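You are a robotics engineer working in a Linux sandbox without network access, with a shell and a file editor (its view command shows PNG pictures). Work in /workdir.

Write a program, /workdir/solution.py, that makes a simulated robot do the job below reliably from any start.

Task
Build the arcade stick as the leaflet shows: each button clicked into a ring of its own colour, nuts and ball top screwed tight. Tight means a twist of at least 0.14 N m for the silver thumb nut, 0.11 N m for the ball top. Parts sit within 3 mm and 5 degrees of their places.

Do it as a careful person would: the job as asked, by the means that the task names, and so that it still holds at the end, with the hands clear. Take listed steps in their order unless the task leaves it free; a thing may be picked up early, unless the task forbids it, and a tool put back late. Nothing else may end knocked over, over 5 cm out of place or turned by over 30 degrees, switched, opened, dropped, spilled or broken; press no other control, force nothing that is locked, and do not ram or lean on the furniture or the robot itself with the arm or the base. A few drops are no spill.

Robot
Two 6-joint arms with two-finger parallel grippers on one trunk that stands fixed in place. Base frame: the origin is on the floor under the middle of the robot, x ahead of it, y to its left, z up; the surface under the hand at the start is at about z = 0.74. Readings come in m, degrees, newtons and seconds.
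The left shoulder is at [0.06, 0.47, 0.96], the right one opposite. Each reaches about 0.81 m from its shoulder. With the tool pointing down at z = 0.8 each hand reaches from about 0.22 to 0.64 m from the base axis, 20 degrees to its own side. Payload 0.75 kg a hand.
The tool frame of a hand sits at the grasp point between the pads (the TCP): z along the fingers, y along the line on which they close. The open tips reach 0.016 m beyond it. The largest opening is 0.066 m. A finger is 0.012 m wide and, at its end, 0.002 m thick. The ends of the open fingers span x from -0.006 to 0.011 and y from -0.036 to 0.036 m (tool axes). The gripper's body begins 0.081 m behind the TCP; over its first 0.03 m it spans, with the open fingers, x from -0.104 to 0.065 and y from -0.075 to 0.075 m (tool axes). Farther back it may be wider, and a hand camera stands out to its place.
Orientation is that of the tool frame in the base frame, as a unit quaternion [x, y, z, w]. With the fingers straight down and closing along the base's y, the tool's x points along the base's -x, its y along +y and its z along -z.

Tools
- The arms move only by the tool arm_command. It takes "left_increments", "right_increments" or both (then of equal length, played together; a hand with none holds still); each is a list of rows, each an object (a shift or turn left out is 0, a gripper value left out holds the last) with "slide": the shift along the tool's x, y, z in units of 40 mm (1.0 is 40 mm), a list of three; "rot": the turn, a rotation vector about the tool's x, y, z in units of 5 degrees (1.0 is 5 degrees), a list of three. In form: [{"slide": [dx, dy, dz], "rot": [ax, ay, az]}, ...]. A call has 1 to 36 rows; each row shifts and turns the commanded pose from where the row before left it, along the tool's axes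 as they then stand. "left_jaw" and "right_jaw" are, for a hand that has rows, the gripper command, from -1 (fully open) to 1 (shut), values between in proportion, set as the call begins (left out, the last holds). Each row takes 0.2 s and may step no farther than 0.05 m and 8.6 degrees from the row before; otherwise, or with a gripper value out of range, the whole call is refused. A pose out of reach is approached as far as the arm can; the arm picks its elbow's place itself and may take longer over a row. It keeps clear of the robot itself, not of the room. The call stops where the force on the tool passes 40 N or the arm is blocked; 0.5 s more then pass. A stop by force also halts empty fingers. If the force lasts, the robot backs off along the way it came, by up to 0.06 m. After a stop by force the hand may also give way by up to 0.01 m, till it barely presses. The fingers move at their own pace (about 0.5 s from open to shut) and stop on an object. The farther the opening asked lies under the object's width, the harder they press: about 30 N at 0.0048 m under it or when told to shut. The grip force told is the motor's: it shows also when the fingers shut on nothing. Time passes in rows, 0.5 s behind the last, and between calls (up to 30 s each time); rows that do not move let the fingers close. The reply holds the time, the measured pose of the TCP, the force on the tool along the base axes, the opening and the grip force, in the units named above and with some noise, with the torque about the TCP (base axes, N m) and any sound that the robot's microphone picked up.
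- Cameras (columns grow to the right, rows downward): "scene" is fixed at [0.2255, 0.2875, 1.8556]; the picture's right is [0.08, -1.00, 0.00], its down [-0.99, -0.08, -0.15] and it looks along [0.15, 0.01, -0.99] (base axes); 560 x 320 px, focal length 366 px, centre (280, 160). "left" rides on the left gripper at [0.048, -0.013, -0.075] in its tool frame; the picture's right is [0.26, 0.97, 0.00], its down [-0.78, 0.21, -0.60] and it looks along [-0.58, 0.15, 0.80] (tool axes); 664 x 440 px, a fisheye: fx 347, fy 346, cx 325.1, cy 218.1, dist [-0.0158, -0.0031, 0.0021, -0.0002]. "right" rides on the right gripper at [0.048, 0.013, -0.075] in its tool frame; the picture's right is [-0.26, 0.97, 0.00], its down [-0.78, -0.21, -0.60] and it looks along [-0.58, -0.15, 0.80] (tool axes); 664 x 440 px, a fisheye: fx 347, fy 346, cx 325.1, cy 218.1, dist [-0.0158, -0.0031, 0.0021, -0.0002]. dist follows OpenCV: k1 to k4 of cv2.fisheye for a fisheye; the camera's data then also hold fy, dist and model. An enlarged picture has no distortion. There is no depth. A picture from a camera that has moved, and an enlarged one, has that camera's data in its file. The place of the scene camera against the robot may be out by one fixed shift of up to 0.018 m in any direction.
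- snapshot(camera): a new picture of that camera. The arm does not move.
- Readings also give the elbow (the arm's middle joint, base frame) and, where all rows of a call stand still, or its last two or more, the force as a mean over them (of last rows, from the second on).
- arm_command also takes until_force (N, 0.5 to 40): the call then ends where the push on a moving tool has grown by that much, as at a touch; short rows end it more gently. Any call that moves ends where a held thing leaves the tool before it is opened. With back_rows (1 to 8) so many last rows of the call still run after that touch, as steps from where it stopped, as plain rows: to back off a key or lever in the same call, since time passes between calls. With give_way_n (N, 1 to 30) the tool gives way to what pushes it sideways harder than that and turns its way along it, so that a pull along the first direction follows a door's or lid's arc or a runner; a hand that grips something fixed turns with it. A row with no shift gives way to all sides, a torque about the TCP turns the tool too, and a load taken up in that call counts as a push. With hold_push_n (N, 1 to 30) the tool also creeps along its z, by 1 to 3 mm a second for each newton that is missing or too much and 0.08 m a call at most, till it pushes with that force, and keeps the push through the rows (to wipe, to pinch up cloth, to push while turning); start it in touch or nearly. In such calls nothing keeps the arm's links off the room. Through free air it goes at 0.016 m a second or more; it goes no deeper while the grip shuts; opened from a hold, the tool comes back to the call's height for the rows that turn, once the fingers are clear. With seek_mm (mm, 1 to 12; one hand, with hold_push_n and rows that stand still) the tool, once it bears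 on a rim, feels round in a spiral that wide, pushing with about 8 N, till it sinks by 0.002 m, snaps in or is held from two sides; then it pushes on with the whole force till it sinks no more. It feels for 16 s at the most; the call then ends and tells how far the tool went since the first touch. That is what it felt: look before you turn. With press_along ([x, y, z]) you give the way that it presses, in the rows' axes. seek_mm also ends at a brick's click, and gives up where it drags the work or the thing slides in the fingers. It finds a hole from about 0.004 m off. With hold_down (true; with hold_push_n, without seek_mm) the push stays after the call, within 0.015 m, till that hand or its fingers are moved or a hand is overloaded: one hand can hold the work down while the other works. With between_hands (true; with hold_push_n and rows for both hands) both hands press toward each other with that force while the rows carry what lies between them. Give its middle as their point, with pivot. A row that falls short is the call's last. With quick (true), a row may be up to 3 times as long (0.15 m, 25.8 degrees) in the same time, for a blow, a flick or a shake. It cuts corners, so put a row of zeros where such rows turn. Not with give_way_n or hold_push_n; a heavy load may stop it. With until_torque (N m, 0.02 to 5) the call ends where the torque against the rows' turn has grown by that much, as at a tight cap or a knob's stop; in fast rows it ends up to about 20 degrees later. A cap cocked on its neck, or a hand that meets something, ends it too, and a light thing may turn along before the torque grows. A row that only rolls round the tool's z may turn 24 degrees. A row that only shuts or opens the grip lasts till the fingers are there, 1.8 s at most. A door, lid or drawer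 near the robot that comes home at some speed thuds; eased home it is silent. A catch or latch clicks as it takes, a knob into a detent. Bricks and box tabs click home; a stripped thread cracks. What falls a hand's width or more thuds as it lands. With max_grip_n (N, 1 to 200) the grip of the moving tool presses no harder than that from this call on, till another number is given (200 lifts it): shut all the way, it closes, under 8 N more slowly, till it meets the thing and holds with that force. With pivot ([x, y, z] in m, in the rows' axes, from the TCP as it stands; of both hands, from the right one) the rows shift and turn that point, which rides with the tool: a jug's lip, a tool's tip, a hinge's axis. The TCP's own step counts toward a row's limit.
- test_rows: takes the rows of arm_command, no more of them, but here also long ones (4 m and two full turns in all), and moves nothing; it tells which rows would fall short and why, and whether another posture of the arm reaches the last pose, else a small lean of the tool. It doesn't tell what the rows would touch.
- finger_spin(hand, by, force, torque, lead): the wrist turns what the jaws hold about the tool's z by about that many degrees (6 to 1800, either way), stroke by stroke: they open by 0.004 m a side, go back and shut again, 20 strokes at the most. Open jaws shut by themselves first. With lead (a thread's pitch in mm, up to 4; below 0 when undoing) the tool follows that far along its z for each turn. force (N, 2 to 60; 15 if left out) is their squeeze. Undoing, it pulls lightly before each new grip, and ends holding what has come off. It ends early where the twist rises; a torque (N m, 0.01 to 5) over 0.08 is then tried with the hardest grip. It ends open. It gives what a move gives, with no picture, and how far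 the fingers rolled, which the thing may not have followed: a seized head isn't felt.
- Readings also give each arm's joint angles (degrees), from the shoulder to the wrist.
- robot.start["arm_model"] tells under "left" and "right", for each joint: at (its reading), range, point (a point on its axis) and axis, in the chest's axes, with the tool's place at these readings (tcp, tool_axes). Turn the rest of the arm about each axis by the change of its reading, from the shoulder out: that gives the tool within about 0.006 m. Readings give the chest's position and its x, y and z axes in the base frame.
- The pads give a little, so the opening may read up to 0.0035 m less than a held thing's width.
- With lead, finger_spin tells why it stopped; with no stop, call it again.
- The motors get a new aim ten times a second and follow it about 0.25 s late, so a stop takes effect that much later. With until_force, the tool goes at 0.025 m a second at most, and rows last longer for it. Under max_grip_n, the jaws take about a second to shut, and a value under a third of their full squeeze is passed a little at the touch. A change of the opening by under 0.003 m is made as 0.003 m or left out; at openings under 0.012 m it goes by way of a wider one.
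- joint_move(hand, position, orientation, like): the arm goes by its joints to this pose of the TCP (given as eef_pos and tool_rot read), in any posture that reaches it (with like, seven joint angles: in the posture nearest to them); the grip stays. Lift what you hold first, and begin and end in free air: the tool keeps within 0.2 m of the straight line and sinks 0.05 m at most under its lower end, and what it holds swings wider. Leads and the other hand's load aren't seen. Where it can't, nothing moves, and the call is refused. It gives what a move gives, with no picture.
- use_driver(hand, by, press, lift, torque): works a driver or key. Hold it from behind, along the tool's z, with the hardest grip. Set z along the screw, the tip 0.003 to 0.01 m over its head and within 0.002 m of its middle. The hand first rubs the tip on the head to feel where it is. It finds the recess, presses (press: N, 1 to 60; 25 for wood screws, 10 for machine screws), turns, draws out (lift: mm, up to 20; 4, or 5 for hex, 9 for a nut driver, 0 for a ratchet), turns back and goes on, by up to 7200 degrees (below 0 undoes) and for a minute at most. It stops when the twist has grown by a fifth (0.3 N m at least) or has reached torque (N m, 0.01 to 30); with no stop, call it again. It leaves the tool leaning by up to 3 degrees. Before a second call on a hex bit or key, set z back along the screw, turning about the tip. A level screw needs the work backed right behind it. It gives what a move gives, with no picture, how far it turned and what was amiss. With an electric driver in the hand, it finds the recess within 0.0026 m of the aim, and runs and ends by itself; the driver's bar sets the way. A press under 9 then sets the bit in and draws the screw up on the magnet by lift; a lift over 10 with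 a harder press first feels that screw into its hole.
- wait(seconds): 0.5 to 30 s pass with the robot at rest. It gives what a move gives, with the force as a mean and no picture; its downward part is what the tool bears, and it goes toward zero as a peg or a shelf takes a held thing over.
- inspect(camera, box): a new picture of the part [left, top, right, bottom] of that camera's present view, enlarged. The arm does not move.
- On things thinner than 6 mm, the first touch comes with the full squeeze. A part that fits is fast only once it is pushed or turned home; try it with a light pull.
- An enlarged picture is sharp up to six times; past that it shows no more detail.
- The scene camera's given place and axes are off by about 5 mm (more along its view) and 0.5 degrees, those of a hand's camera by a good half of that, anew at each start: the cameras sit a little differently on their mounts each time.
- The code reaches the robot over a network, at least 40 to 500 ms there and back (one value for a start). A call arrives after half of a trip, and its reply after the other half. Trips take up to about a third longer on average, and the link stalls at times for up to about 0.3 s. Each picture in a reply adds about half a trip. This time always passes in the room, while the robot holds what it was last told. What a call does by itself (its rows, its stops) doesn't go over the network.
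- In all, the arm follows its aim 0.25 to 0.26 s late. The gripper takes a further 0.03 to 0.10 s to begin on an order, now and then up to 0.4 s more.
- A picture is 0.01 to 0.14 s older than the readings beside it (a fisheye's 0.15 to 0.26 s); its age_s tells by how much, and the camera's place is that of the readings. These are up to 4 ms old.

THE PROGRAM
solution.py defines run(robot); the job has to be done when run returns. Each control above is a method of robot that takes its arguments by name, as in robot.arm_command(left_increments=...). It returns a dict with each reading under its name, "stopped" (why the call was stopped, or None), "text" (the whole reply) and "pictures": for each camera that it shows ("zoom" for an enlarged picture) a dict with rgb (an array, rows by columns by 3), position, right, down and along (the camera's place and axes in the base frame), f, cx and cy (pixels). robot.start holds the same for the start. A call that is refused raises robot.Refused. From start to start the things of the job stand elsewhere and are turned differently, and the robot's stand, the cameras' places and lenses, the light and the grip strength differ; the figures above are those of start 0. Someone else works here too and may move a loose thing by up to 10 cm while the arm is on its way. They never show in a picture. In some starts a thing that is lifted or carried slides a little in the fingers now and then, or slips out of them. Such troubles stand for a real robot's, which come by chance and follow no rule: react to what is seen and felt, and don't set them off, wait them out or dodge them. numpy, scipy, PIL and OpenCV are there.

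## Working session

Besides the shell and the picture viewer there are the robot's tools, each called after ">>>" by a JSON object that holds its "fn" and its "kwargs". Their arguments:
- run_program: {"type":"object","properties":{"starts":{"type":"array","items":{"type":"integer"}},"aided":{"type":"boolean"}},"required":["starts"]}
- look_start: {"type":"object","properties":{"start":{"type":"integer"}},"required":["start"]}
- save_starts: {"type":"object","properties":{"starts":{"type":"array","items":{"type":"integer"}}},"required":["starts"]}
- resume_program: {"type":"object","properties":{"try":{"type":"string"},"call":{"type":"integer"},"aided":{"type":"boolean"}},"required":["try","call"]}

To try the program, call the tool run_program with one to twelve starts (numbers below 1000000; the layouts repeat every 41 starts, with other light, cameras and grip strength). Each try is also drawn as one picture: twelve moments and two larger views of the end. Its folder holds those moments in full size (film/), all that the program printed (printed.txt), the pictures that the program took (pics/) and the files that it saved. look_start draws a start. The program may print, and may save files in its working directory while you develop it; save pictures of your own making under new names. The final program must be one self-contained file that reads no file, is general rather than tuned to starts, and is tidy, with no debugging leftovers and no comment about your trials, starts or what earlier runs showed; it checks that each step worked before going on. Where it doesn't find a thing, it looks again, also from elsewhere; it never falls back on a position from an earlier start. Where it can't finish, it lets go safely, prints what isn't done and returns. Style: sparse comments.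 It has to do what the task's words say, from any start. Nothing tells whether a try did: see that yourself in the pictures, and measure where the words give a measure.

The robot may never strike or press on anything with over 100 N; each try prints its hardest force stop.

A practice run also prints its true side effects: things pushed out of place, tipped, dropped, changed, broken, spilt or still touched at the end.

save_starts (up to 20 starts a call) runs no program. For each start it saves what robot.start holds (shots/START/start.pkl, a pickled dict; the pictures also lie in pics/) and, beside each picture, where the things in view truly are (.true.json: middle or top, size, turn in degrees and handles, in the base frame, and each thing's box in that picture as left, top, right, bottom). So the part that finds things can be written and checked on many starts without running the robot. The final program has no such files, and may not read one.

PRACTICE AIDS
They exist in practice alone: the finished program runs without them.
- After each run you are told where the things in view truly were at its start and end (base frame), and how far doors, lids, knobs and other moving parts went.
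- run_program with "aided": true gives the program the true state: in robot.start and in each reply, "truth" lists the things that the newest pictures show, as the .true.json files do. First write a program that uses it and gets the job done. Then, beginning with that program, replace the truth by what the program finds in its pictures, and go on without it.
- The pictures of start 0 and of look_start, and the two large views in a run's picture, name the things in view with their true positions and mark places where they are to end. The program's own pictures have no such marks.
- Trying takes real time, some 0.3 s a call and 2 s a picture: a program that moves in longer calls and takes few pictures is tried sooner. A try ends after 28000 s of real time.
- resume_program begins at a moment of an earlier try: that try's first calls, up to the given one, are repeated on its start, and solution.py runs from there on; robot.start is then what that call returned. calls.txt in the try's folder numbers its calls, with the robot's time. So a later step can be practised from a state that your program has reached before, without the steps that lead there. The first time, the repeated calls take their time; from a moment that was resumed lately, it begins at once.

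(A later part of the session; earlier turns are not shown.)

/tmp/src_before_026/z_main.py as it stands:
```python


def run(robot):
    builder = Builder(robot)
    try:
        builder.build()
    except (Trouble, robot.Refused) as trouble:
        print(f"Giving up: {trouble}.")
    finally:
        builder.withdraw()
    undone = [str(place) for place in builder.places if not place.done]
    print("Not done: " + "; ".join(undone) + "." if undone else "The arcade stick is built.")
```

```bash
cd /workdir; cat src/h_handle.py
```

```text
# ---------------------------------------------------------------- taking and setting down

class Handler(Finder):
    """Takes parts up, hands them on over the mat where one arm cannot do the whole way, and seats them."""

    def __init__(self, robot):
        super().__init__(robot)
        self.shunned = np.zeros(3)

    def easiest(self, arm, kind, pose, tool, width, leeways, rise=0.0, give=0.0):
        """Of the turns in which a part looks alike, the one that suits a tool's frame best: cost, pose and opening.
        The fingers may reach by `give` under the ground."""
        poses, floor = kind.alike(pose), min(self.ground, apply(pose, kind.corners)[:, 2].min()) - 0.001 - give
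        tools = poses @ tool
        above = tools + frame(rise * UP) - np.eye(4)
        spare = np.min([arm.spare_reach(T) for T in (tools, above, backed(tools, 0.02))], 0)
        outward = unit((pose[:3, 3] - arm.chain.shoulder) * [1, 1, 0])
        lean, roll = np.arccos(np.clip([-tools[:, 2, 2], -tools[:, :3, 0] @ outward], -1, 1))
        costs = lean / (12 * DEG) + np.maximum(0.03 - spare, 0) / (0.005 if rise else 0.012) + (roll / (130 * DEG)) ** 4
        costs += (tools[:, :3, 1] @ self.shunned) ** 2 * (not rise)
        lowest = tools[:, 2, 3] + (tools[:, 2, :3] @ hand_points(width + 0.007).T).min(1)
        costs[(spare < 0.005) | (lean > 60 * DEG) | (lowest < floor)] = np.inf
        best = np.inf, None, None
        for k in np.argsort(costs):
            for penalty, play, terrain in leeways:
                if costs[k] + penalty >= best[0]:
                    break
                opening = min(width + 2 * play, arm.OPEN)
                body = hand_points(opening)
                if all(terrain.clearance(apply(T, body)) > 0 for T in (tools[k], backed(tools[k], 0.025))):
                    q = arm.geometry.joints(tools[k], spare=0.005)
                    if q is not None and abs(q[3]) < 75 * DEG and abs(q[5]) < 165 * DEG:
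                        cost = costs[k] + penalty + (4 if rise else 1) * max(arm.strain(q, kind.mass), 0)
                        best = min(best, (cost, poses[k], opening), key=lambda option: option[0])
                    break
        return best

    def leeways(self, part):
        """Ever tighter ways for the fingers round a part: the cost, the fingers' play, and the things to keep off."""
        wide, narrow, bare = (self.terrain(margin, part, self.ground - 0.03) for margin in (0.006, 0.002, 0))
        return (0, 0.006, wide), (1, 0.006, narrow), (2, 0.0035, wide), (3, 0.0035, narrow), (10, 0.0025, bare)

    def costs(self, kind, choices, pose, leeways, rise=0.0, landing=False):
        """What each choice of an arm and a grasp would cost for a part in a pose."""
        costs, give = np.full(len(choices), np.inf), 0.006 * (landing and bool(kind.stands))
        for k, (arm, grasp) in enumerate(choices):
            if not rise or grasp in kind.grasps:
                tool = grasp.tip @ grasp.T if landing and tilt_of(pose) < 45 * DEG else grasp.T
                costs[k] = self.easiest(arm, kind, pose, tool, grasp.width, leeways, rise, give)[0] + grasp.drawback
        return costs

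    def resting_places(self, part):
        """Free and even spots, for the part standing and, if it has fallen over, also lying."""
        kind, terrain, places = part.kind, self.terrain(0.014, part, self.ground - self.MAT), []
        spots = apply(self.site, grid(np.arange(-0.18, 0.2, 0.008), np.arange(-0.43, 0.43, 0.012), [0]))
        spots[:, 2] = self.levels[Terrain.index(spots)]
        spots = spots[terrain.heights[Terrain.index(spots)] < spots[:, 2] + 0.003]
        standing = [rot_z(turn * DEG) for turn in range(0, 180, 180 if kind.round else 45)]
        lying = [rot_z(turn * DEG) @ rot_y(90 * DEG) for turn in range(0, 360, 45) if tilt_of(part.T) > 45 * DEG]
        for turns, (y, count) in itertools.product((standing, lying), ((0, 24), (0.4, 12), (-0.4, 12))):
            for R in turns:
                points = apply(kind.resting(np.zeros(3), R), kind.points[::3])
                margin, left = 0.007 * unit(points * [1, 1, 0] + 1e-9), spots
                for _ in range(-(-count // len(turns))):
                    left = left[np.argsort(np.linalg.norm(left[:, :2] - [0.3, y], axis=1))]
                    for k, spot in enumerate(left):
                        even = np.abs(self.levels[Terrain.index(spot + points + margin)] - spot[2]) < 0.002
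                        if even.mean() > 0.95 and terrain.clearance(spot + points) > -0.003:
                            places.append(kind.resting(spot, R))
                            left = left[k:][np.linalg.norm(left[k:] - spot, axis=1) > 0.03]
                            break
        return places

    def next_move(self, part, goal, rise, fussy, drag):
        """The arm, its grasp and the place for the first move on the easiest route to the goal; no place for a drag."""
        kind, leeways, relay = part.kind, self.leeways(part), 3.0
        for offered in (kind.grasps, kind.grasps + kind.makeshift):
            choices = list(itertools.product(self.arms, offered))
            start = self.costs(kind, choices, part.T, leeways)
            if start.min() < (3 if kind.round else 8) and tilt_of(part.T) < 25 * DEG:
                break
        end = fussy * self.costs(kind, choices, goal, leeways, rise)
        if kind is WEIGHT and np.isfinite(start).any() and (drag or not np.isfinite(start + end).any()):
            trace('route drag', (rotvec(choices[start.argmin()][1].T[:3, :3] @ DOWN) / DEG).round(), choices[start.argmin()][1].touch, part.T[:3, 3].round(3), start.min())
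            return *choices[start.argmin()], None
        uneven = tilt_of(part.T) > 45 * DEG or bool(kind.stands)
        useful = np.isfinite(start) | np.isfinite(end) | uneven
        choices, start, end = list(itertools.compress(choices, useful)), start[useful], end[useful]
        places, arrive, rest = [goal], [end], np.zeros(1)
        if len(choices) and kind is not WEIGHT and not (start + end).min() < start.min() + end.min() + relay:
            places += self.resting_places(part)
            arrive += [self.costs(kind, choices, place, leeways, landing=True) for place in places[1:]]
            leave = [end] + [self.costs(kind, choices, place, leeways) for place in places[1:]] if uneven else arrive
            moves = (np.array(leave)[:, None] + arrive).min(-1) + relay
            rest = np.r_[0, np.full(len(places) - 1, np.inf)]
            for _ in range(3):
                rest = np.minimum(rest, (moves + rest).min(1))
        total = start + np.array(arrive) + rest[:, None]
        if not np.isfinite(total).any():
            self.review(part)
            raise Trouble(f"the {kind.name} cannot be brought to its place")
        place, choice = np.unravel_index(total.argmin(), total.shape)
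        trace('route', kind.name, choices[choice][0].hand, (rotvec(choices[choice][1].T[:3, :3] @ DOWN) / DEG).round(), part.T[:3, 3].round(3), places[place][:3, 3].round(3), 'relay %d' % len(places) * bool(place), total.min())
        return *choices[choice], places[place]

    def lookout(self, arm, tool, part):
        """A pose at or near `tool` from which the camera has a part in view; the weight with both its ends."""
        if part.kind is not WEIGHT:
            return tool
        nearest, terrain = apply(inv(tool) @ part.T, WEIGHT.corners)[:, 0].max(), self.terrain(0.008)
        shifted = tool @ frame([max(nearest - 0.03, 0), 0, 0])
        shifted = arm.within_reach(lifted(shifted, max(tool[2, 3] - shifted[2, 3], 0)))
        return lifted(shifted, max(0.0, 0.008 - terrain.clearance(apply(shifted, hand_points(arm.OPEN)))))

    def take(self, arm, part, grasp):
        """Takes hold of a part; False if a closer look shows that the grasp does not suit."""
        kind = part.kind
        for attempt in range(4):
            _, pose, opening = self.easiest(arm, kind, part.T, grasp.T, grasp.width, self.leeways(part))
            if pose is None:
                return False
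            tool = pose @ grasp.T
            top = part.middle[2] if kind is LEVER and attempt else apply(part.T, kind.corners)[:, 2].max()
            hover = arm.within_reach(backed(tool, (top + 0.034 - tool[2, 3]) / -tool[2, 2]))
            lookout = self.lookout(arm, hover, part)
            miss = gap(lookout, arm.T)
            if attempt and norm(miss[:3]) < 0.012 and norm(miss[3:]) < 20 * DEG:
                break
            self.travel(arm, lookout, arm.OPEN)
            self.confirm(arm, part)
        if kind is WEIGHT:
            self.travel(arm, hover, headroom=0.004)
        arm.go(hover, opening=opening)
        pads = frame(grasp.pad)
        arm.settle(backed(tool, 0.008) @ pads, pads, 0.0015, 0.003)
        arm.settle(tool @ pads, pads, 0.001, 0.0015)
        if kind is WASHER and pose[2, 3] < self.ground + 0.005:
            arm.press(lifted(tool, -0.001), 3)
        trace('grasp', gap(arm.T, tool), 'opening', opening, 'lift', arm.lift)
        if arm.T[2, 3] > tool[2, 3] + 0.0035 and kind.round:
            raise Trouble(f"something is in the fingers' way at the {kind.name}")
        arm.set_fingers(0.0)
        trace('width', arm.width)
        if not -0.005 < arm.width - grasp.width < 0.002 + 0.003 * grasp.slanted:
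            self.let_go(arm, opening)
            raise Trouble(f"the fingers missed the {kind.name}")
        arm.held, arm.grasp, arm.grip = part, grasp, inv(arm.T) @ pose
        touch = apply(arm.grip, grasp.touch)
        squared = swing(arm.grip[:3, :3] @ grasp.T[:3, 1], np.eye(3)[1])
        arm.grip = frame(touch * [1, 0, 1], squared) @ frame(-touch) @ arm.grip
        self.vacate(part)
        return True

    def drag(self, arm):
        """Slides a heavy part over the mat toward the shoulder, round whatever is in the way, and lets it go."""
        body, path = arm.body(), [arm.T]
        roomy, tight = (self.terrain(margin, ground=self.ground - 0.03) for margin in (0.014, 0.005))

        def clashes(T, terrain):
            points = apply(T, body)
            return np.sum(points[:, 2] < terrain.heights[Terrain.index(points)])

        def cost(T):
            return max(norm((T[:3, 3] - arm.chain.shoulder)[:2]), 0.5) + 0.004 * np.sqrt(clashes(T, roomy))

        for _ in range(4):
            options = [path]
            for way in ring(48):
                ahead = path
                for _ in range(25):
                    T = nudged(ahead[-1], np.r_[0.01 * way, 0, 0, 0])
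                    if clashes(T, tight) > clashes(ahead[-1], tight) or arm.spare_reach(T) < 0.003:
                        break
                    ahead = ahead + [T]
                    options.append(ahead)
            path = min(options, key=lambda option: cost(option[-1]) + 0.001 * len(option))
        trace('drag', len(path), path[0][:3, 3].round(3), path[-1][:3, 3].round(3), cost(path[0]), cost(path[-1]))
        arm.follow([arm.joints(T) for T in path[1:]] or [arm.q], 2, push=2)
        trace('dragged', gap(arm.T, path[-1]), arm.width)
        self.let_go(arm, arm.grasp.width + 0.01)

    def hoist(self, arm):
        """Lifts the held part clear. Where the shoulder stalls under it, the elbow lifts and the wrist curls it in."""
        if arm.strain(arm.q, arm.load) < 0.3:
            return arm.go(arm.within_reach(lifted(arm.T, 0.022)), stride=0.006)
        body, before, trail = arm.body(), arm.q, [arm.q]
        arm.glide(before + (BEND - ELBOW) * min(before[2] - 20 * DEG, 16 * DEG) - SHOULDER * DEG, 6, push=0)
        for _ in range(16):
            q, points = arm.q, apply(arm.T, body)
            strain = arm.strain(q, arm.load)
            if strain < 0 or arm.empty:
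                return
            trail.append(q)
            stalled, before = q[1] > before[1] - 0.6 * DEG, q
            terrain = self.terrain(0.008, ground=min(points[:, 2].min() - 0.008, self.ground + 0.07))
            room = min(terrain.clearance(points), 0.008) - 0.001
            steps = [((ELBOW - BEND) * flex + BEND * curl) * DEG for flex in range(-4, 15, 2)
                     for curl in ((0, 4, 8, 12) if stalled else (0, 4))]
            steps = [step for step in steps if (q + step)[4] < 123 * DEG and (q + step)[2] > 17 * DEG
                     and terrain.clearance(apply(arm.geometry.tool(q + step, arm.load), body)) > room]
            step = min(steps, key=lambda step: arm.strain(q + step, arm.load), default=0)
            arm.glide(np.where(SHOULDER, q - (2.5 if strain < 1.1 else 0.5) * DEG, arm.aim + step), 4, push=0)
            trace('hoist', (arm.q / DEG)[[1, 2, 4]].round(1), arm.strain(arm.q, arm.load), arm.T[2, 3])
        if strain > 0.9:
            for q in trail[::-1]:
                arm.glide(q, 6, push=0)
            self.let_go(arm, arm.grasp.width + 0.01)
            raise Trouble("the shoulder cannot lift the load from there")

    def check_grip(self, arm, view):
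        """Measures how the part sits between the fingers."""
        part, R = arm.held, block_diag(arm.T[:3, :3], arm.T[:3, :3])
        if arm.empty:
            raise Trouble(f"the {part.kind.name} slipped out")
        del self.cover(arm, view, part).blockers[1:]
        doubt = R @ spread(0.002, 0.0005, 0.002, 1.5 * DEG, 4 * DEG, 1.5 * DEG) @ R.T
        fit = best_fit(view, part.kind.shape, [arm.T @ arm.grip], doubt, 0.003, 0.55)
        trace('grip', part.kind.name, '', fit, arm.T @ arm.grip, view, part.kind.shape)
        unmoved = part.kind is WEIGHT and apart_in(view, WEIGHT.shape, fit.T, arm.T @ arm.grip) < 0.0011
        trace('   apart', apart_in(view, part.kind.shape, fit.T, arm.T @ arm.grip) * 1e3) if part.kind is WEIGHT else 0
        if fit.score > min(part.kind.passing, 0.4) and not arm.grasp.slanted and not unmoved:
            arm.grip = inv(arm.T) @ fit.T

    def let_go(self, arm, opening):
        """Opens the fingers a little, draws back till there is room, and opens them wide."""
        if arm.held:
            arm.held.T = arm.T @ arm.grip
        arm.held = None
        arm.relax()
        arm.set_fingers(opening)
        terrain, clear = self.terrain(0.004), arm.within_reach(backed(arm.T, 0.025))
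        while terrain.clearance(apply(clear, hand_points(arm.OPEN))) < 0.008 and clear[2, 3] < arm.T[2, 3] + 0.1:
            clear = arm.within_reach(lifted(clear, 0.01))
        arm.go(arm.within_reach(backed(arm.T, 0.025)), clear, stride=0.012)
        arm.set_fingers(arm.OPEN)

    def carry(self, arm, place, rise, tip=np.eye(4)):
        """Carries the held part to `rise` over a place; the place, turned to suit, and the opening for letting go."""
        part, leeways = arm.held, self.leeways(arm.held)
        for tool, allowance in itertools.product((inv(arm.grip), arm.grasp.T), (0, 0.002, 0.008)):
            raised = lifted(place, allowance)
            _, pose, opening = self.easiest(arm, part.kind, raised, tip @ tool, arm.grasp.width, leeways, rise, allowance)
            if pose is not None:
                self.travel(arm, arm.within_reach(lifted(pose @ tip, rise) @ inv(arm.grip)))
                return lifted(pose, -allowance), opening
        raise Trouble(f"the {part.kind.name} sits badly in the hand")

    def set_down(self, arm, place):
        part, tip = arm.held, arm.grasp.tip if tilt_of(place) < 45 * DEG else np.eye(4)
        pose, opening = self.carry(arm, place, 0.018, tip)
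        self.check_grip(arm, arm.picture())
        touching = lifted(pose @ tip, np.ptp([apply(T, part.kind.corners)[:, 2].min() for T in (pose, pose @ tip)]))
        arm.settle(lifted(touching, 0.004 + 0.008 * arm.grasp.slanted), arm.grip, 0.003, 0.003)
        arm.press(touching @ inv(arm.grip), 2)
        self.let_go(arm, opening)
        part.T = frame([*part.T[:2, 3], pose[2, 3]], pose[:3, :3])

    def put_away(self, arm):
        """Sets the held part down on a free spot, or else where it came from."""
        part, leeways = arm.held, self.leeways(arm.held)
        options = [(self.costs(part.kind, [(arm, arm.grasp)], place, leeways, landing=True)[0], place)
                   for place in self.resting_places(part)]
        self.set_down(arm, min(options + [(20, part.T)], key=lambda option: option[0])[1])

    def fetch(self, part, goal, rise, fussy=1.0):
        """Takes a part into the hand that can bring it to its goal."""
        before = np.inf
        for _ in range(9):
            away = min(norm((part.middle - arm.chain.shoulder)[:2]) for arm in self.arms)
            drag = 0.545 < away < before - 0.015 and not self.on_case(part.middle)
            arm, grasp, place = self.next_move(part, goal, rise, fussy, drag)
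            if not self.take(arm, part, grasp):
                continue
            if place is None:
                self.drag(arm)
                before = away
                continue
            self.hoist(arm)
            self.check_grip(arm, arm.picture())
            if place is goal:
                return arm
            self.set_down(arm, place)
        raise Trouble(f"the {part.kind.name} did not get near its place")

    def offer(self, arm, seat, entry, pose):
        """Lowers the part to just over its guide, steered by what the camera sees of both; where it has to go."""
        case, doubt = self.case.T, None
        turn = inv(case @ seat)[:3, :3] @ pose[:3, :3]
        for height in (0.014, 0.006, None):
            view = arm.picture()
            self.check_grip(arm, view)
            case, doubt = self.track_case(arm, view, case, doubt)
            pose = case @ seat @ frame(R=turn)
            if height and (arm.T @ arm.grip)[2, 3] > pose[2, 3] + entry + height + 0.003:
                arm.go(lifted(pose, entry + height) @ inv(arm.grip), stride=0.012)
        if not arm.settle(lifted(pose, entry + 0.006), arm.grip, 0.004, 0.0035, arm.held.kind.reach):
            raise Trouble(f"the {arm.held.kind.name} could not be lined up")
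        return pose

    def sink(self, arm, pose, level, free):
        """Lowers the part, down to a level by the shoulder alone, till it bears on something; its height then."""
        aim = None
        for _ in range(16):
            height = (arm.T @ arm.grip)[2, 3] - pose[2, 3]
            trace('   sink', gap(arm.T @ arm.grip, pose), arm.lift - free)
            if arm.empty:
                raise Trouble(f"the {arm.held.kind.name} slipped out")
            if arm.pressed is not None and arm.lift - free > 4.5 or arm.stopped or height < -0.004:
                break
            if aim is None and height > level - 0.0025:
                arm.dip(height - level + 0.0035)
            else:
                aim = (height if aim is None else aim) - np.clip(height + 0.002, 0.003, 0.006)
                arm.follow(arm.way([lifted(pose, aim) @ inv(arm.grip)], 0.004, q=arm.pressed), 0, 0)
        return height

    def insert(self, arm, pose, entry, catch, home):
        """Taps round the likeliest spots till the part goes into its guide and sinks to less than `home` over `pose`."""
        spots = grid(*[np.arange(-4.5, 4.6, 0.3) * MM] * 2)
        apart, radius = np.linalg.norm(spots[:, None] - spots, axis=-1), np.linalg.norm(spots, axis=1)
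        prior = np.exp(-0.5 * (radius / 0.0008) ** 2) + 0.03 * (radius < 0.003)
        belief, level, centre, free = prior, entry, np.zeros(2), arm.lift
        for _ in range(12):
            aim = centre + spots[np.argmax(1 / (1 + (apart / catch) ** 4) @ belief)]
            target = nudged(pose, np.r_[aim, 0, 0, 0, 0])
            landing = aim + arm.line_up(lifted(target, level), arm.grip, 0.45 * catch, arm.held.kind.reach)
            trace('tap', aim * 1e3, landing * 1e3)
            height = self.sink(arm, target, level, free)
            if height < home:
                return target
            if height < level - 0.004:
                belief, centre, catch = prior, aim, 0.0008
            else:
                belief = belief * (1 - 0.9 / (1 + (np.linalg.norm(centre + spots - landing, axis=1) / catch) ** 4))
            level = height + 0.0005
            for _ in range(4):
                height = (arm.T @ arm.grip)[2, 3] - pose[2, 3]
                if height < level + 0.0015:
                    arm.rise(level + 0.004 - height)
        raise Trouble(f"the {arm.held.kind.name} did not go in")
```

```bash
cd /workdir; cat src/i_build.py src/z_main.py dev/t_full.py dev/logged.py
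```

```text
# ---------------------------------------------------------------- the job

class Place:
    """Where a part belongs in the case's axes (mm). It is brought to `short` above that; from there, `entry` is the
    height at which it meets its guide, `rise` the one to come in at, `catch` how far the guide may be missed, and
    `home` the height under which it has gone in. A part with a `torque` is screwed on, at first for `free` degrees
    in long strokes."""

    def __init__(self, kind, at, z, entry, rise, catch, home, short=0.0, yaw=0, torque=0.0, free=0):
        self.kind, self.torque, self.free, self.short = kind, torque, free * DEG, short * MM
        self.seat = frame(np.array([*at, z]) * MM, rot_z(yaw * DEG))
        self.stop = lifted(self.seat, self.short)
        self.entry, self.rise, self.catch, self.home = np.array([entry, rise, catch, home]) * MM
        self.colour, self.part, self.done, self.turned, self.twists, self.presses = None, None, False, 0.0, [], 0

    def __str__(self):
        x, y = self.seat[:2, 3] / MM
        return f"the {self.kind.name} at ({x:.0f}, {y:.0f}) mm in the case"


def leaflet():
    """The places in the order of the leaflet's steps."""
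    return [Place(BOARD, BOARD_SEAT, 7.7, 7.3, 55, 1.1, 3.5, yaw=90),
            Place(WEIGHT, WEIGHT_SEAT, FLOOR, 6, 58, 1.6, 2.8, yaw=90),
            Place(LEVER, SHAFT, FLOOR, 12, 58, 1.8, 5),
            Place(PANEL, (0, 0), RIM, 16, 58, 1.1, 5),
            *[Place(NUT, at, PANEL_TOP, 6, 20, 1.6, 3, short=6, torque=0.14, free=1400) for at in STUDS],
            *[Place(BUTTON, at, PANEL_TOP - 20.1, 12.1, 26, 2.5, 5, short=8) for at in RINGS],
            Place(WASHER, SHAFT, PANEL_TOP, 37, 50, 1.8, 16, short=6),
            Place(SLEEVE, SHAFT, PANEL_TOP + 3, 40, 54, 1.8, 4),
            Place(BALL, SHAFT, PANEL_TOP + 33.7, 5, 20, 1.6, 3, short=6, torque=0.11, free=1400)]


class Builder(Handler):
    """Builds the parts in, one place after the other."""

    TIPS = frame([0.0036, 0, 0.016])

    def __init__(self, robot):
        super().__init__(robot)
        self.places, self.snags = leaflet(), []
        self.mishaps = Trouble, robot.Refused, ValueError, IndexError, cv2.error

    def build(self):
        self.find_case()
        for arm in self.arms:
            self.calibrate(arm)
        self.find_easel()
        self.focus = apply(self.site, [0, 0.3, 0])
        self.survey(lambda: not self.missing(), self.focus, 0.3)
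        for place in self.places:
            self.fill(place)

    def fill(self, place):
        for attempt in range(8):
            self.shunned = 1.5 * (attempt > 0) * rot_z(1.2 * attempt)[0]
            try:
                if place.kind is BUTTON and not place.colour:
                    self.read_rings()
                if not place.part:
                    self.put_in(place)
                if place.kind is BUTTON:
                    self.click(place)
                elif place.torque:
                    self.screw(place)
                place.done = True
                return
            except self.mishaps as trouble:
                print(f"{trouble}; trying again")
                self.recover()
        raise Trouble(f"too many tries for {place}")

    def recover(self):
        """Gets the hands free and clear, and finds out where the case stands now."""
        for arm in self.arms:
            with contextlib.suppress(*self.mishaps):
                self.free_hand(arm)
        arm = self.arm_for(self.case.T[:3, 3])
        for distance, span in ((0.26, 0.015), (0.33, 0.06)):
            with contextlib.suppress(*self.mishaps):
                if self.look_at(arm, self.case.T[:3, 3], distance):
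                    self.track_case(arm, arm.picture(self.case.T[:3, 3], 0.34), span=span)
                    return

    def free_hand(self, arm):
        if arm.parked:
            return
        self.focus = arm.T[:3, 3]
        if arm.held and arm.empty:
            self.parts.remove(arm.held)
            arm.held = None
        if not arm.held:
            return self.let_go(arm, min(arm.width + 0.008, arm.OPEN))
        arm.relax()
        with contextlib.suppress(*self.mishaps):
            if self.on_case(arm.T[:3, 3]):
                low = apply(arm.T, arm.body())[:, 2].min()
                arm.go(arm.within_reach(lifted(arm.T, max(self.ground + 0.105 - low, 0.002))), stride=0.008)
            else:
                self.hoist(arm)
            self.put_away(arm)
        if arm.held:
            self.lower_here(arm)

    def lower_here(self, arm):
        """Lowers the held part straight down till it bears on something, and lets it go."""
        free = arm.lift
        for _ in range(40):
            arm.follow(arm.way([arm.within_reach(lifted(arm.geometry.tool(arm.aim, arm.load), -0.008))]), push=0)
            if arm.lift - free > 6 or arm.stopped:
                break
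        self.let_go(arm, min(arm.width + 0.008, arm.OPEN))

    def arm_for(self, point):
        return min(self.arms, key=lambda arm: lean_of(arm.stance(point)) + 2 * DEG * arm.parked)

    def read_rings(self):
        """Takes the colour of each ring from pictures of the panel."""
        middle = apply(self.case.T, np.array([0, -41, PANEL_TOP]) * MM)
        arm, places = self.arm_for(middle), [place for place in self.places if place.kind is BUTTON]
        for distance in (0.22, 0.28, 0.18):
            if all(place.colour for place in places) or not self.look_at(arm, middle, distance):
                continue
            view = arm.picture(middle, 0.24)
            case, _ = self.track_case(arm, view)
            for place in places:
                points = apply(case, ring(36) * 0.0172 + [*place.seat[:2, 3], PANEL_TOP * MM])
                points = points[view.sees(points)]
                colour = len(points) > 12 and colour_name(arm.tints(view.sample(view.project(points))))
                place.colour = place.colour or (colour if colour in BUTTON.colours else None)
        trace('rings', [place.colour for place in places])
        if not all(place.colour for place in places):
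            raise Trouble("the rings' colours could not be told")

    def choose(self, place):
        """The handiest loose part for a place; it is looked for if none is known."""
        def known():
            return self.loose(place.kind, place.colour)

        for distance in (0.27, 0.21):
            if not known() and self.on_case(self.focus):
                self.search_case(place.kind, self.focus)
            self.survey(known, self.focus, distance)
            self.focus = self.focus if known() else self.case.T[:3, 3]
        if not known():
            raise Trouble(f"no {place.kind.name} was found")
        goal = apply(self.case.T, place.seat[:3, 3])

        def effort(part):
            snags = sum(norm(part.middle - snag) < 0.02 for snag in self.snags)
            return norm(part.middle - goal) + 0.1 * tilt_of(part.T) + snags

        return min(known(), key=effort)

    def put_in(self, place):
        part = self.choose(place)
        self.snags.append(part.middle)
        arm = self.fetch(part, self.case.T @ place.stop, place.rise, 3 if place.torque else 1)
        pose, opening = self.carry(arm, self.case.T @ place.stop, place.rise)
        pose = self.offer(arm, place.stop, place.entry, pose)
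        pose = self.insert(arm, pose, place.entry, place.catch, place.home)
        seat = place.seat @ frame(R=rot_z(yaw_of(inv(self.case.T @ place.seat) @ pose)))
        if place.torque:
            place.turned, place.twists = 0.0, []
            self.stroke(arm, place, min(arm.roll + 2 * self.sweep(arm.T), 160 * DEG))
        self.let_go(arm, opening)
        self.examine(arm, part, seat, place.short if place.torque else 0.0)
        place.part = part

    def examine(self, arm, part, seat, proud):
        """Checks in a picture that a part lies on its seat, or stands as much proud of it as it may."""
        part.T = self.case.T @ lifted(seat, proud)
        if part.kind is WEIGHT:
            self.travel(arm, self.lookout(arm, arm.T, part))
        case, _ = self.track_case(arm, arm.picture())
        expected = part.T = case @ lifted(seat, proud)
        fit = self.measure(arm, part, 0.5 * DEG if part.kind.round else 3 * DEG, 0.008 if part.kind is WEIGHT else 0.004)
        miss = gap(fit.T, expected)
        if fit.score < part.kind.passing - 0.08:
            self.parts.remove(part)
            raise Trouble(f"the {part.kind.name} does not show in its place")
        high = miss[2] > (0.0045 if part.kind.round else 0.003)
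        askew = norm(miss[3:]) * part.kind.reach > 0.003
        on_rib = part.kind is WEIGHT and apart_in(fit.view, WEIGHT.shape, fit.T, expected) > 0.0018
        trace('   apart', apart_in(fit.view, part.kind.shape, fit.T, expected) * 1e3)
        if norm(miss[:2]) > 0.003 or high or askew or on_rib:
            part.T = fit.T
            raise Trouble(f"the {part.kind.name} is not on its seat")
        part.T, part.seat = self.case.T @ seat, seat

    def click(self, place):
        """Presses a button with the finger tips, harder and harder, till it snaps in."""
        top = apply(place.part.T, BUTTON.height * UP)
        arm = self.arm_for(top)
        R = arm.stance(top)
        goal = frame(top, R if arm.parked else swing(arm.T[:3, 2], R[:, 2]) @ arm.T[:3, :3])
        self.travel(arm, lifted(goal, 0.016) @ inv(self.TIPS), 0.012)
        arm.settle(lifted(goal, 0.005), self.TIPS, 0.0012, 0.003)
        arm.heard, free = "", arm.lift
        for push in range(16, 71, 5):
            arm.press(goal @ inv(self.TIPS), push)
            trace('  press', push, arm.lift, gap(arm.T @ self.TIPS, goal))
            firm = arm.stopped or arm.lift - free > 33
            if "snap" in arm.heard or firm:
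                break
        if firm and abs((arm.T @ self.TIPS)[2, 3] - top[2]) < 0.006:
            place.presses += 1
        arm.relax()
        arm.go(arm.within_reach(lifted(arm.T, 0.025)), stride=0.012)
        if "snap" not in arm.heard and place.presses < 3:
            raise Trouble("a button did not click in")

    @staticmethod
    def sweep(tool):
        """How far the hand may roll either way on a screw: less so when it leans."""
        return (160 if lean_of(tool) < 9.5 * DEG else 45) * DEG

    def screw(self, place):
        """Turns a part down its thread, stroke by stroke, till it is tight."""
        grasp = place.kind.grasps[0]
        arm = self.arm_for(apply(self.case.T @ place.stop, grasp.touch))
        pads, opening = frame(grasp.pad[2] * UP), grasp.width + 0.012
        for stroke in range(70):
            R = arm.stance(apply(self.case.T @ place.stop, grasp.touch))
            sweep = self.sweep(R)
            proud = place.short * np.clip(1 - place.turned / (2100 * DEG), 0, 1)
            height = grasp.touch[2] + proud + (0.0015 + 0.006 * np.sin(lean_of(R))) * (place.kind is NUT)
            if stroke:
                arm.relax()
                arm.set_fingers(opening)
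                arm.turn(-sweep - arm.roll)
            else:
                above = frame(apply(self.case.T @ place.seat, (height + 0.03) * UP), R @ rot_z(-sweep))
                self.travel(arm, above @ inv(pads), opening)
            case, _ = self.track_case(arm, arm.picture())
            arm.settle(frame(apply(case @ place.seat, height * UP), R @ rot_z(-sweep)), pads, 0.001, 0.0018)
            arm.set_fingers(0.0)
            if abs(arm.width - grasp.width + 0.001) > 0.004:
                raise Trouble(f"the fingers missed the {place.kind.name}")
            if self.stroke(arm, place, sweep):
                break
        else:
            raise Trouble(f"the {place.kind.name} does not get tight")
        self.let_go(arm, opening)
        self.examine(arm, place.part, place.part.seat, 0.0)

    def stroke(self, arm, place, end):
        """Rolls the hand on to `end`, in small steps where the part may get tight; True once it is."""
        pads, felt = frame(place.kind.grasps[0].pad[2] * UP), [0.0]
        start, width = (arm.T @ pads)[:2, 3], arm.width
        while arm.roll < end - 2 * DEG:
            step = 4 * DEG if felt[-1] > 0.07 else max(place.free - place.turned, 16 * DEG)
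            step, roll = min(step, end - arm.roll), arm.roll
            arm.turn(step, push=2, **({"until_torque": 0.15} if step > 20 * DEG else {}))
            place.turned += arm.roll - roll
            place.twists.append(arm.twist)
            felt.append(arm.twist - np.clip(np.median(place.twists), 0.02, 0.1))
            drift = norm((arm.T @ pads)[:2, 3] - start)
            trace('  turn %.0f twist %.3f lag %.2f drift %.1f z %.1f width %.1f lift %.1f' % (place.turned / DEG, arm.twist, arm.chain.side * (arm.aim[5] - arm.q[5]) / DEG, drift * 1e3, ((arm.T @ pads)[2, 3] - (self.case.T @ place.seat)[2, 3]) * 1e3, arm.width * 1e3, arm.lift))
            if np.mean(felt[-2:]) > place.torque + 0.04 or len(felt) > 5 and np.mean(felt[-5:]) > place.torque + 0.015:
                return True
            if arm.stopped:
                place.free = min(place.free, place.turned + 300 * DEG) * (felt[-1] < 0.07)
            if arm.stopped or arm.width < width - 0.0025 or drift > 0.004:
                break
        return False

    def withdraw(self):
        """Leaves the hands empty and away from the work."""
        for arm in self.arms if self.case else ():
            with contextlib.suppress(*self.mishaps):
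                if arm.held:
                    self.free_hand(arm)
            with contextlib.suppress(*self.mishaps):
                if not arm.parked:
                    self.travel(arm, None, None if arm.held else arm.OPEN)


def run(robot):
    builder = Builder(robot)
    try:
        builder.build()
    except builder.mishaps as trouble:
        print(f"Giving up: {trouble}.")
    finally:
        builder.withdraw()
    undone = [str(place) for place in builder.places if not place.done]
    print("Not done: " + "; ".join(undone) + "." if undone else "The arcade stick is built.")
_fill=Builder.fill
def fill(s,place):
    checkpoint(s); trace('=====',place); _fill(s,place)
Builder.fill=fill
_recover=Builder.recover
def recover(s):
    if 'Trouble' not in traceback.format_exc().strip().split('\n')[-1]: print(traceback.format_exc())
    trace('TROUBLE',traceback.format_exc().strip().split('\n')[-1]); LOG.troubles.append(traceback.format_exc().strip().split(': ')[-1]); _recover(s)
Builder.recover=recover
def finish(b,go):
    LOG.troubles=[]
    try: go()
    except Trouble as e: trace('GIVE UP',e)
    finally:
        checkpoint(b); b.withdraw(); LOG.snapshot(camera='scene'); LOG.say('done %d/19'%sum(p.done for p in b.places),LOG.troubles[:6])
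def test(robot):
    b=Builder(robot); finish(b,b.build)


import pickle, time, traceback
np.set_printoptions(precision=4, suppress=True, linewidth=170)
_U=np.array([1e3,1e3,1e3,57.296,57.296,57.296])
def trace(*a):
    """dev only: logs a line; a Fit is shown against the pose after it, and drawn if a view and a shape follow"""
    out=[]; a=list(a)
    while a:
        x=a.pop(0)
        if isinstance(x,Fit):
            T0=a.pop(0); out.append('%.2f/%d %s'%(x.score,x.count,(gap(x.T,T0)*_U).round(1)))
            if a and isinstance(a[0],View):
                v,sh=a.pop(0),a.pop(0); out.append('pic%d'%LOG.pics)
                LOG.fits.append(dict(tag=out[0],call=LOG.pics,T=x.T,T0=T0,cam=v.T,score=x.score,uv=visible_edges(v,sh,x.T)[1].astype('f4'),posture=v.posture,what=str(out[1]),**({'tool':v.blockers[0][1]} if v.blockers else {})))
        elif isinstance(x,np.ndarray) and x.shape==(6,): out.append(str((x*_U).round(1)))
        elif isinstance(x,float): out.append('%.4g'%x)
        elif x!='' if isinstance(x,str) else True: out.append(str(x))
    print('%4d %4.0fs'%(len(LOG.log),LOG.time),*out)
class Logged:
    def __init__(s,robot):
        s.robot=robot; s.start=robot.start; s.Refused=robot.Refused; s.log=[]; s.extra={}; s.fits=[]; s.time=0; s.pics=0; s.first=0; s.truth=robot.start.get('truth')
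    def __getattr__(s,name):
        def call(**k):
            r=getattr(s.robot,name)(**k)
            s.log.append((name,k,{a:b for a,b in r.items() if a not in('pictures',)},{c:{a:b for a,b in p.items() if a!='rgb'} for c,p in r.get('pictures',{}).items()}))
            s.text=r['text']; s.time=r.get('time',s.time); s.truth=r.get('truth',s.truth)
            if r.get('pictures'): s.pics=len(s.log)
            odd={a:b for a,b in r.items() if b and not a.startswith(('left_','right_','chest','left joints','right joints')) and a not in('pictures','text','time','truth','arm_model')}
            if odd: trace('   >',name,odd)
            return r
        return call
    def save(s):
        pickle.dump(s.log,open('log.pkl','wb')); pickle.dump(s.extra,open('extra.pkl','wb')); pickle.dump(s.start,open('start.pkl','wb')); pickle.dump(s.fits,open('fits.pkl','wb'))
class _P(pickle.Pickler):
    def persistent_id(s,o):
        if o is LOG: return 'LOG'
        if isinstance(o,(type,Kind,Shape)) : return next((k for k,v in globals().items() if v is o),None)
class _Q(pickle.Unpickler):
    def persistent_load(s,k): return globals()[k]
def checkpoint(*state):
    _P(open('state%d.pkl'%(len(LOG.log)+LOG.first),'wb')).dump(state); trace('checkpoint',len(LOG.log)+LOG.first)
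def restore(run,call):
    LOG.first=call; return _Q(open('/workdir/runs/%s/state%d.pkl'%(run,call),'rb')).load()
def run(robot):
    import sys
    r=Logged(robot); t=time.time(); out=sys.stdout; sys.stdout=open('log.txt','w',buffering=1); r.say=lambda *a:print(*a,file=out)
    globals()['LOG']=r
    try: test(r)
    except Exception: print(traceback.format_exc()); r.say(traceback.format_exc()[-300:])
    finally: sys.stdout=out; r.save(); print('real %.0f s, sim %.0f s'%(time.time()-t,r.time))
KINDS={'steel weight':WEIGHT,'encoder board':BOARD,'lever unit':LEVER,'button panel':PANEL,'dust washer':WASHER,'shaft sleeve':SLEEVE,'silver thumb nut':NUT,'arcade button':BUTTON,'ball top':BALL}
def true_parts(truth,shift=np.zeros(3)):
    out=[]
    for t in truth:
        k=next((v for n,v in KINDS.items() if n in t['name']),None)
        if k is None: continue
        yaw=(t['yaw']+90*(k is PANEL))*DEG
        p=Part(k,frame(np.array(t['centre'])-k.height/2*UP+shift,rot_z(0 if k.round else yaw)),t['name'].split()[0] if k is BUTTON else None); p.tilt=t['tilt']; out.append(p)
    return out
```

```bash
cd /workdir; cat src/c_models.py; cat dev/brief.sh dev/state.py dev/sub.py
```

```text
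# ---------------------------------------------------------------- the hand and the parts (mm)

FINGER_TIP = [(8.6, 0, 16), (-1.35, 0, 16), (8.6, 2, 16), (-1.35, 2, 16)]
FINGER_WAIST = [(15.8, 3.6, -20), (-14.2, 3.6, -20), (15.8, 17.8, -20), (-14.2, 17.8, -20)]
FINGER_BASE = [(x, y, z) for x, z in ((16, -20), (-15, -20), (28, -33), (32, -45), (30, -81), (-30, -81))
               for y in (4 - z / 20, 28)]


def fingers(width, grow=0.0):
    """The two fingers at an opening, in the tool's axes."""
    shape = Shape(pitch=1.0, skin=0.15 - grow)
    for side in (-1, 1):
        def at(points):
            return (np.array(points, float) + (0, width / MM / 2, 0)) * (1, side, 1)
        shape.solids += [Hull(at(FINGER_TIP + FINGER_WAIST)), Hull(at(FINGER_BASE))]
        near, far, outer, far_base, outer_base = at(FINGER_TIP[:3] + [(-21.3, 5.56, -40), FINGER_WAIST[2]])
        shape.line(near, far, (0, -side, 0), -1).line(far, far_base, (0, -side, 0), -1)
        shape.line(outer, outer_base, (1, 0, 1), -1)
    return shape


@functools.lru_cache(maxsize=64)
def hand_points(width):
    """Points all over the fingers and the near side of the hand, in the tool's axes."""
    parts = [grid(range(-36, 37, 12), range(-75, 76, 15), [-81]), grid(range(-104, 66, 12), range(-33, 34, 11), [-81]),
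             grid((40, 50, 60), range(-30, 31, 10), [-64]), grid([-115, 60], range(-30, 31, 15), [-120]),
             grid(range(-50, 51, 20), range(-40, 41, 20), [-160, -215])]
    for z in (16, 12, 8, 3, -3, -10, -17, -25, -33, -42, -52, -65):
        back, front, inner, outer = (np.interp(-z, (-16, 20, 45, 81), values) for values in (
            (-1.4, -14.2, -23, -30), (8.6, 15.8, 32, 32), (0, 3.6, 6, 8), (2, 17.8, 28, 42)))
        across = np.linspace(inner, outer, 3) + width / MM / 2
        parts.append(grid(np.linspace(back, front, 5), np.r_[across, -across], [z]))
    return np.vstack(parts) * MM


RIM, FLOOR, PANEL_TOP = 50, 4, 54
STUDS = [(-66, 116), (66, 116), (-66, -116), (66, -116)]
SHAFT, WEIGHT_SEAT, BOARD_SEAT = (0, 78), (-33, -40), (34, -40)
RINGS = [(15, 16), (-27, 16), (25, -22), (-17, -22), (25, -60), (-17, -60), (19, -98), (-23, -98)]


def rib(shape, a, b, inward, top, thickness, bevel):
    """A white rib on the case's floor, from the line a-b of its inner face."""
    a, b, inward = (np.array([*v, 0.0]) for v in (a, b, inward))
    profile = [inward * u + UP * z for u, z in
               ((0, top - bevel), (-thickness, top), (-bevel, top), (0, FLOOR), (-thickness, FLOOR))]
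    shape.solids.append(Hull([end + corner for end in (a, b) for corner in profile]))
    shape.line(a + profile[0], b + profile[0], inward, 1).line(a + profile[1], b + profile[1], -inward, 1)


def case_shape():
    shape = Shape(pitch=2.5).rect((-80, 80), (-130, 130), RIM).rect((-77, 77), (-127, 127), RIM)
    (px, py), (wx, wy), (bx, by) = SHAFT, WEIGHT_SEAT, BOARD_SEAT
    for s in (-1, 1):
        shape.block((s * 80, s * 77), (-130, 130), (0, RIM)).block((-80, 80), (s * 130, s * 127), (0, RIM))
        rib(shape, (px + s * 26.4, py - 26.4), (px + s * 26.4, py + 26.4), (-s, 0), 16, 4.2, 2.1)
        rib(shape, (px - 26.4, py + s * 26.4), (px + 26.4, py + s * 26.4), (0, -s), 16, 4.2, 2.1)
        rib(shape, (wx - 17.6, wy + s * 55.6), (wx + 17.6, wy + s * 55.6), (0, -s), 9.8, 3.2, 1.6)
        rib(shape, (bx + s * 12, by - 20), (bx + s * 12, by + 20), (-s, 0), 7.7, 3, 0)
        shape.circle(5, 7.7, (bx, by + s * 33), 1)
        for t in (-1, 1):
            rib(shape, (wx + s * 17.6, wy + t * 20), (wx + s * 17.6, wy + t * 55.6), (-s, 0), 9.8, 3.2, 1.6)
            shape.line((s * 80, t * 130, 2), (s * 80, t * 130, RIM))
    for at in STUDS:
        shape.cylinder(3, (RIM, 65), at, rims=())
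        shape.solids.append(Hull([(*(r[:2] * 7 + at), z) for r in ring(8) for z in (FLOOR, RIM)]))
    return shape


def panel_shape(bottom=0):
    top, outline = bottom + 4, ((-80, 80), (-130, 130))
    shape = Shape(pitch=2.5).rect(*outline, top, 1).rect(*outline, bottom)
    for at in RINGS:
        shape.circle(18.5, top, at, -1).circle(15.8, top, at, 1)
    for at in STUDS:
        shape.circle(3.3, top, at, -1)
    return shape.circle(10, top, SHAFT, -1).block(*outline, (bottom, top))


def board_shape():
    shape = Shape(1).box((-40, 40), (-19, 19), (0, 1.6)).box((-22, 22), (-7, 7), (1.6, 14.6))
    return shape.rect((-19, 19), (-3, 3), 14.6, -1).circle(2.7, 1.6, (-33, 0)).circle(2.7, 1.6, (33, 0))


def weight_shape():
    """Its sides mirror the mat, so only the top counts, and the ends of that count twice."""
    shape = Shape(1.5).rect((-54.6, 54.6), (-16.6, 16.6), 16).block((-55, 55), (-17, 17), (0, 16))
    return shape.line((-54.6, -16.6, 16), (-54.6, 16.6, 16)).line((54.6, -16.6, 16), (54.6, 16.6, 16))


def easel_shape():
    """The leaflet on its sloping stand, from the middle of its foot."""
    shape = Shape(8).line((0, -215, 0), (0, 215, 0), (-1, 0, 0), 1)
    shape.solids.append(Hull([(x, y, z) for x, z in ((0, 0), (200, 330), (400, 0)) for y in (-215, 215)]))
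    shape.pitch = 4
    for side in (-1, 1):
        shape.line((0, side * 215, 0), (60, side * 215, 100), (0, side, 0), 1)
    return shape


def lever_shape():
    shape = Shape(1).box((-26, 26), (-26, 26), (0, 32)).cylinder(11, (32, 42))
    return shape.cylinder(4.5, (42, 85), rims=(1,)).cylinder(3, (85, 93), rims=())


def nut_shape():
    shape = Shape(0.6).cylinder(7, (0.5, 4.3), rims=()).cylinder(6.5, (0, 0.5), rims=(0,)).cylinder(10.8, (4.3, 14))
    return shape.circle(3.85, 0, polarity=-1).circle(3.85, 14, polarity=-1).knurl(10.8, (4.8, 13.5), 24)


def button_shape():
    shape = Shape(0.8).circle(12.5, 0).cylinder(14.6, (2.5, 20.1), rims=(0,), rounded=True)
    shape.cylinder(16.5, (20.1, 23.4), rounded=True).cylinder(12.1, (23.4, 29), rims=(1,), rounded=True)
    shape.solids.append(Hull(np.vstack([ring(24) * 12.5, ring(24) * 14.6 + 2.5 * UP, ring(12) * 8 + 29.5 * UP])))
    return shape


class Grasp:
    """The tool's frame T in a part's axes, from where the pads touch, how far the tips go past that and the width
    between them (mm), the way the fingers close, and the tool's pitch about that line and slant to it (degrees).
    A part that rights itself when let go may be set down askew by `tip`, which keeps the hand off the ground."""

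    def __init__(self, touch, depth, width, pitch, slant=0, heading=0.0, off_axis=2.5, drawback=0, askew=0):
        self.width, self.pad = width * MM, np.array([off_axis, 0, 16 - depth]) * MM
        self.touch = np.array(touch) * MM + UP * self.width * abs(np.sin(slant * DEG)) / 4
        R = rot_z(heading * DEG) @ rot([slant * DEG, 0, 0]) @ rot_y(pitch * DEG) @ DOWN
        self.T, self.slanted = frame(self.touch - R @ self.pad, R), slant != 0
        askew = np.clip(abs(pitch) - 25, 0, askew)
        self.tip = frame(self.touch, rot_y(-np.sign(pitch) * askew * DEG)) @ frame(-self.touch)
        self.drawback = drawback + self.slanted + askew / 30


def grasps(touch, depth, width, pitches=(-57, *range(-50, 51, 10), 57), slants=(0,), **options):
    return [Grasp(touch, depth, width, pitch, slant, **options) for pitch in pitches for slant in slants]


class Kind:
    """A sort of part: its grasps, makeshift ones that only serve to move it, its colours (None for grey), in how many
    turns it looks alike, the tilts in degrees at which it may have come to rest, the heights of stands that it may lie
    on, and the share of its edges that a fit has to find."""

    def __init__(self, name, shape, proper, makeshift=(), colours=(None,), turns=24, tilts=(), stands=(), passing=0.36,
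                 mass=0.0):
        self.name, self.shape, self.grasps, self.makeshift = name, shape, proper, list(makeshift)
        self.colours, self.tilts, self.stands, self.passing = colours, tilts, stands, passing
        self.mass, self.round = mass, turns > 4
        self.turns = np.array([frame(R=rot_z(2 * np.pi * k / turns)) for k in range(turns)])
        self.corners = np.vstack([solid.corners for solid in shape.solids])
        edges = shape.samples[::2 if self.round else 3, :3]
        self.points = np.vstack([self.corners, edges] + ([] if self.round else [edges * [1, 1, 0]]))
        self.radius, self.height = np.hypot(*self.corners.T[:2]).max(), self.corners[:, 2].max()
        self.girth = self.corners[:, :2].max(0).min()
        self.reach = 0.0 if self.round else 0.7 * self.radius

    def alike(self, T):
        """The poses in which it looks as in T; a round part has a level y axis in the first."""
        if self.round and tilt_of(T) > 3 * DEG:
            T = frame(T[:3, 3], rot_z(np.arctan2(T[1, 2], T[0, 2])) @ rot_y(tilt_of(T)))
        return T @ self.turns

    def resting(self, spot, R):
        """Its pose when it is turned by R and lies on a spot."""
        middle = R @ UP * min(self.height / 2, 0.016)
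        return frame(spot - [*middle[:2], (self.corners @ R[2]).min()], R)


CASE, LID = case_shape(), panel_shape(RIM)
CASE_BLOCK = Shape().block((-82, 82), (-132, 132), (0, PANEL_TOP))
EASEL = easel_shape()
EASEL_STEPS = [grid((0.6 * z - 0.004, 0.4), (-0.23, 0.23), [z + 0.035]) for z in np.arange(0, 0.33, 0.025)]
ASLANT, ALL_ROUND, STEEP = (-30, -15, 0, 15, 30), range(-135, 136, 15), range(-30, 31, 5)
PANEL = Kind("panel", panel_shape(), grasps((-1, -3, 2), 8, 22, heading=-40.1), turns=1, mass=0.2)
BOARD = Kind("board", board_shape(), grasps((0, 0, 10), 4.5, 14),
             grasps((0, 0, 10), 4.5, 14, ASLANT, (-32, -24, -16, -8, 8, 16, 24, 32)), ["green"], 2, [13])
WEIGHT = Kind("weight", weight_shape(), grasps((0, 0, 10), 4, 34),
              grasps((0, 0, 10), 4, 34, ASLANT, (-18, -12, -6, 6, 12, 18))
              + grasps((44, 0, 12), 2.5, 34, (-34, -26, -18, 0, 18, 26, 34), range(-15, 16, 3), drawback=3),
              turns=2, tilts=[8], passing=0.42, mass=0.47)
LEVER = Kind("lever unit", lever_shape(), grasps((0, 0, 23), 6, 52),
             grasps((0, 0, 25), 5, 52, ASLANT, (-8, 8)) + grasps((0, 0, 18), 8, 52, ALL_ROUND, askew=22),
             turns=4, tilts=[10, 90], mass=0.1)
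NUT = Kind("nut", nut_shape(), grasps((0, 0, 9), 5, 21.2, STEEP, off_axis=0), grasps((0, 0, 9), 4, 21.2, ALL_ROUND, askew=22),
           tilts=[20, 50, 70, 90, 130, 180], passing=0.26)
BUTTON = Kind("button", button_shape(), grasps((0, 0, 21.7), 6, 33), grasps((0, 0, 21.7), 6, 33, ALL_ROUND, askew=22),
              ["red", "yellow", "green", "blue"], tilts=[18, 50, 84, 115, 180])
WASHER = Kind("washer", Shape(0.8).cylinder(20, (0, 3)).circle(5.4, 3),
              grasps((0, 0, 1.5), 4.5, 40) + grasps((0, 0, 1.5), 1.5, 40, (-5, 0, 5), drawback=3),
              turns=48, tilts=[15], stands=[0.012])
SLEEVE = Kind("sleeve", Shape(0.5).cylinder(7.53, (0, 29)).circle(5.7, 29), grasps((0, 0, 19), 6, 14.8),
              grasps((0, 0, 14.5), 3.5, 14.8, ALL_ROUND, askew=12), ["orange"], tilts=[70, 90])
BALL = Kind("ball top", Shape(0.8).ball(17.1, 17), grasps((0, 0, 17), 8, 34.2, off_axis=1.5), colours=["red"],
            passing=0.5)
COUNTS = {PANEL: 1, BOARD: 1, WEIGHT: 1, LEVER: 1, NUT: 4, BUTTON: 8, WASHER: 1, SLEEVE: 1, BALL: 1}
#!/bin/bash
# brief.sh RUN from to [extra grep -v]
awk -v a=$2 -v b=$3 '$1+0>=a && $1+0<=b' /workdir/runs/$1/log.txt | grep -v "patch\|ident\|width 0\|apart\|checkpoint\|trying again${4:+\\|$4}" | sed 's/twist/tw/; s/width/w/; s/pic[0-9]*$//; s/<run_path>.Trouble: //' | awk '/  turn /{n++; l=$0; next} / sink /{m++; s=$0; next} {if(m){sub(/.*sink/,"",s); print "    " m " sinks ->" s}; m=0; if(n){sub(/.*turn/,"",l); print "    " n " turns ->" l}; n=0; $2=""; print}' | cut -c1-${W:-115}
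"""exec this: st(run,call) gives the checkpointed Builder under the present sources"""
import glob as _g
for _f in sorted(_g.glob('/workdir/src/[a-y]_*.py'))+['/workdir/dev/logged.py']: exec(compile(open(_f).read(),_f,'exec'))
class Refused(Exception): pass
class _L: log=[];fits=[];time=0;pics=0;first=0; Refused=RuntimeError
LOG=_L()
def st(run,call=None):
    if call is None: call=max(int(f.split('state')[-1][:-4]) for f in _g.glob('/workdir/runs/%s/state*.pkl'%run))
    return restore(run,call)[0]
def calls(run): return sorted(int(f.split('state')[-1][:-4]) for f in _g.glob('/workdir/runs/%s/state*.pkl'%run))
def show_parts(b):
    print('case',b.case.T[:3,3].round(3)); print('; '.join('%s %s %s t%.0f'%(p.kind.name,p.colour or '',p.middle.round(3),tilt_of(p.T)/DEG) for p in b.loose()))
def levelmap(b,places=()):
    L=b.levels; im=np.zeros(L.shape+(3,),'u1'); im[np.abs(L-b.ground)<.003]=(90,120,200); im[np.abs(L-b.ground+.008)<.003]=(90,170,110)
    H=b.terrain(0.001).heights; im[H>b.ground+.002]=(230,200,120)
    for T in places: cv2.circle(im,tuple(int(v) for v in Terrain.cells(T[:3,3])[::-1]),2,(255,0,0),-1)
    return im[150:550,250:1000][::-1,::-1]
import sys; sys.path.insert(0,'/workdir/dev')
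from util import load as _load
from mont import mont
def views(run,b,kinds=('snapshot',),upto=10**9):
    """(call, arm, View) of a run's hand pictures under b's calibration"""
    d='/workdir/runs/'+run; L=pickle.load(open(d+'/log.pkl','rb')); F=sorted((f for f in _g.glob(d+'/pics/*.png') if '/000_' not in f),key=lambda f:int(f.split('/')[-1].split('_')[0])); k=-1
    for i,(n,kw,r,p) in enumerate(L[:upto]):
        if 'left_eef_pos' in r: last=r
        k+=bool(p)
        if n in kinds and kw['camera'] in HANDS:
            a=b.arms[HANDS.index(kw['camera'])]; a.note(last); T=a.geometry.tool(a.q); v=View(_load(F[k]),T@a.geometry.mount,[(fingers(a.width,.7),T)]); v.posture=a.q,0.; v.tool=T; yield i+1,a,v
def draw(view,items,k=1,gamma=0.7):
    im=(255*(view.rgb/255.)**gamma).astype('u1'); im=cv2.resize(im,None,fx=k,fy=k,interpolation=cv2.INTER_CUBIC)
    for i,(sh,T) in enumerate(items):
        for u in visible_edges(view,sh,T)[1]: cv2.circle(im,tuple(np.round(((u+0.5)*k-0.5)*16).astype(int)),20,[(255,0,255),(0,255,255),(255,255,0)][i%3],-1,cv2.LINE_AA,4)
    return im
def sub(f,*pairs):
    f='/workdir/src/'+[x for x in __import__('os').listdir('/workdir/src') if x.startswith(f)][0]; s=open(f).read()
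    for a,b in pairs:
        assert a in s,(f,a)
        s=s.replace(a,b)
    open(f,'w').write(s)
def cut(f,a,b):
    s=open('/workdir/src/'+[x for x in __import__('os').listdir('/workdir/src') if x.startswith(f)][0]).read(); i=s.index(a); return s[i:s.index(b,i)]
```

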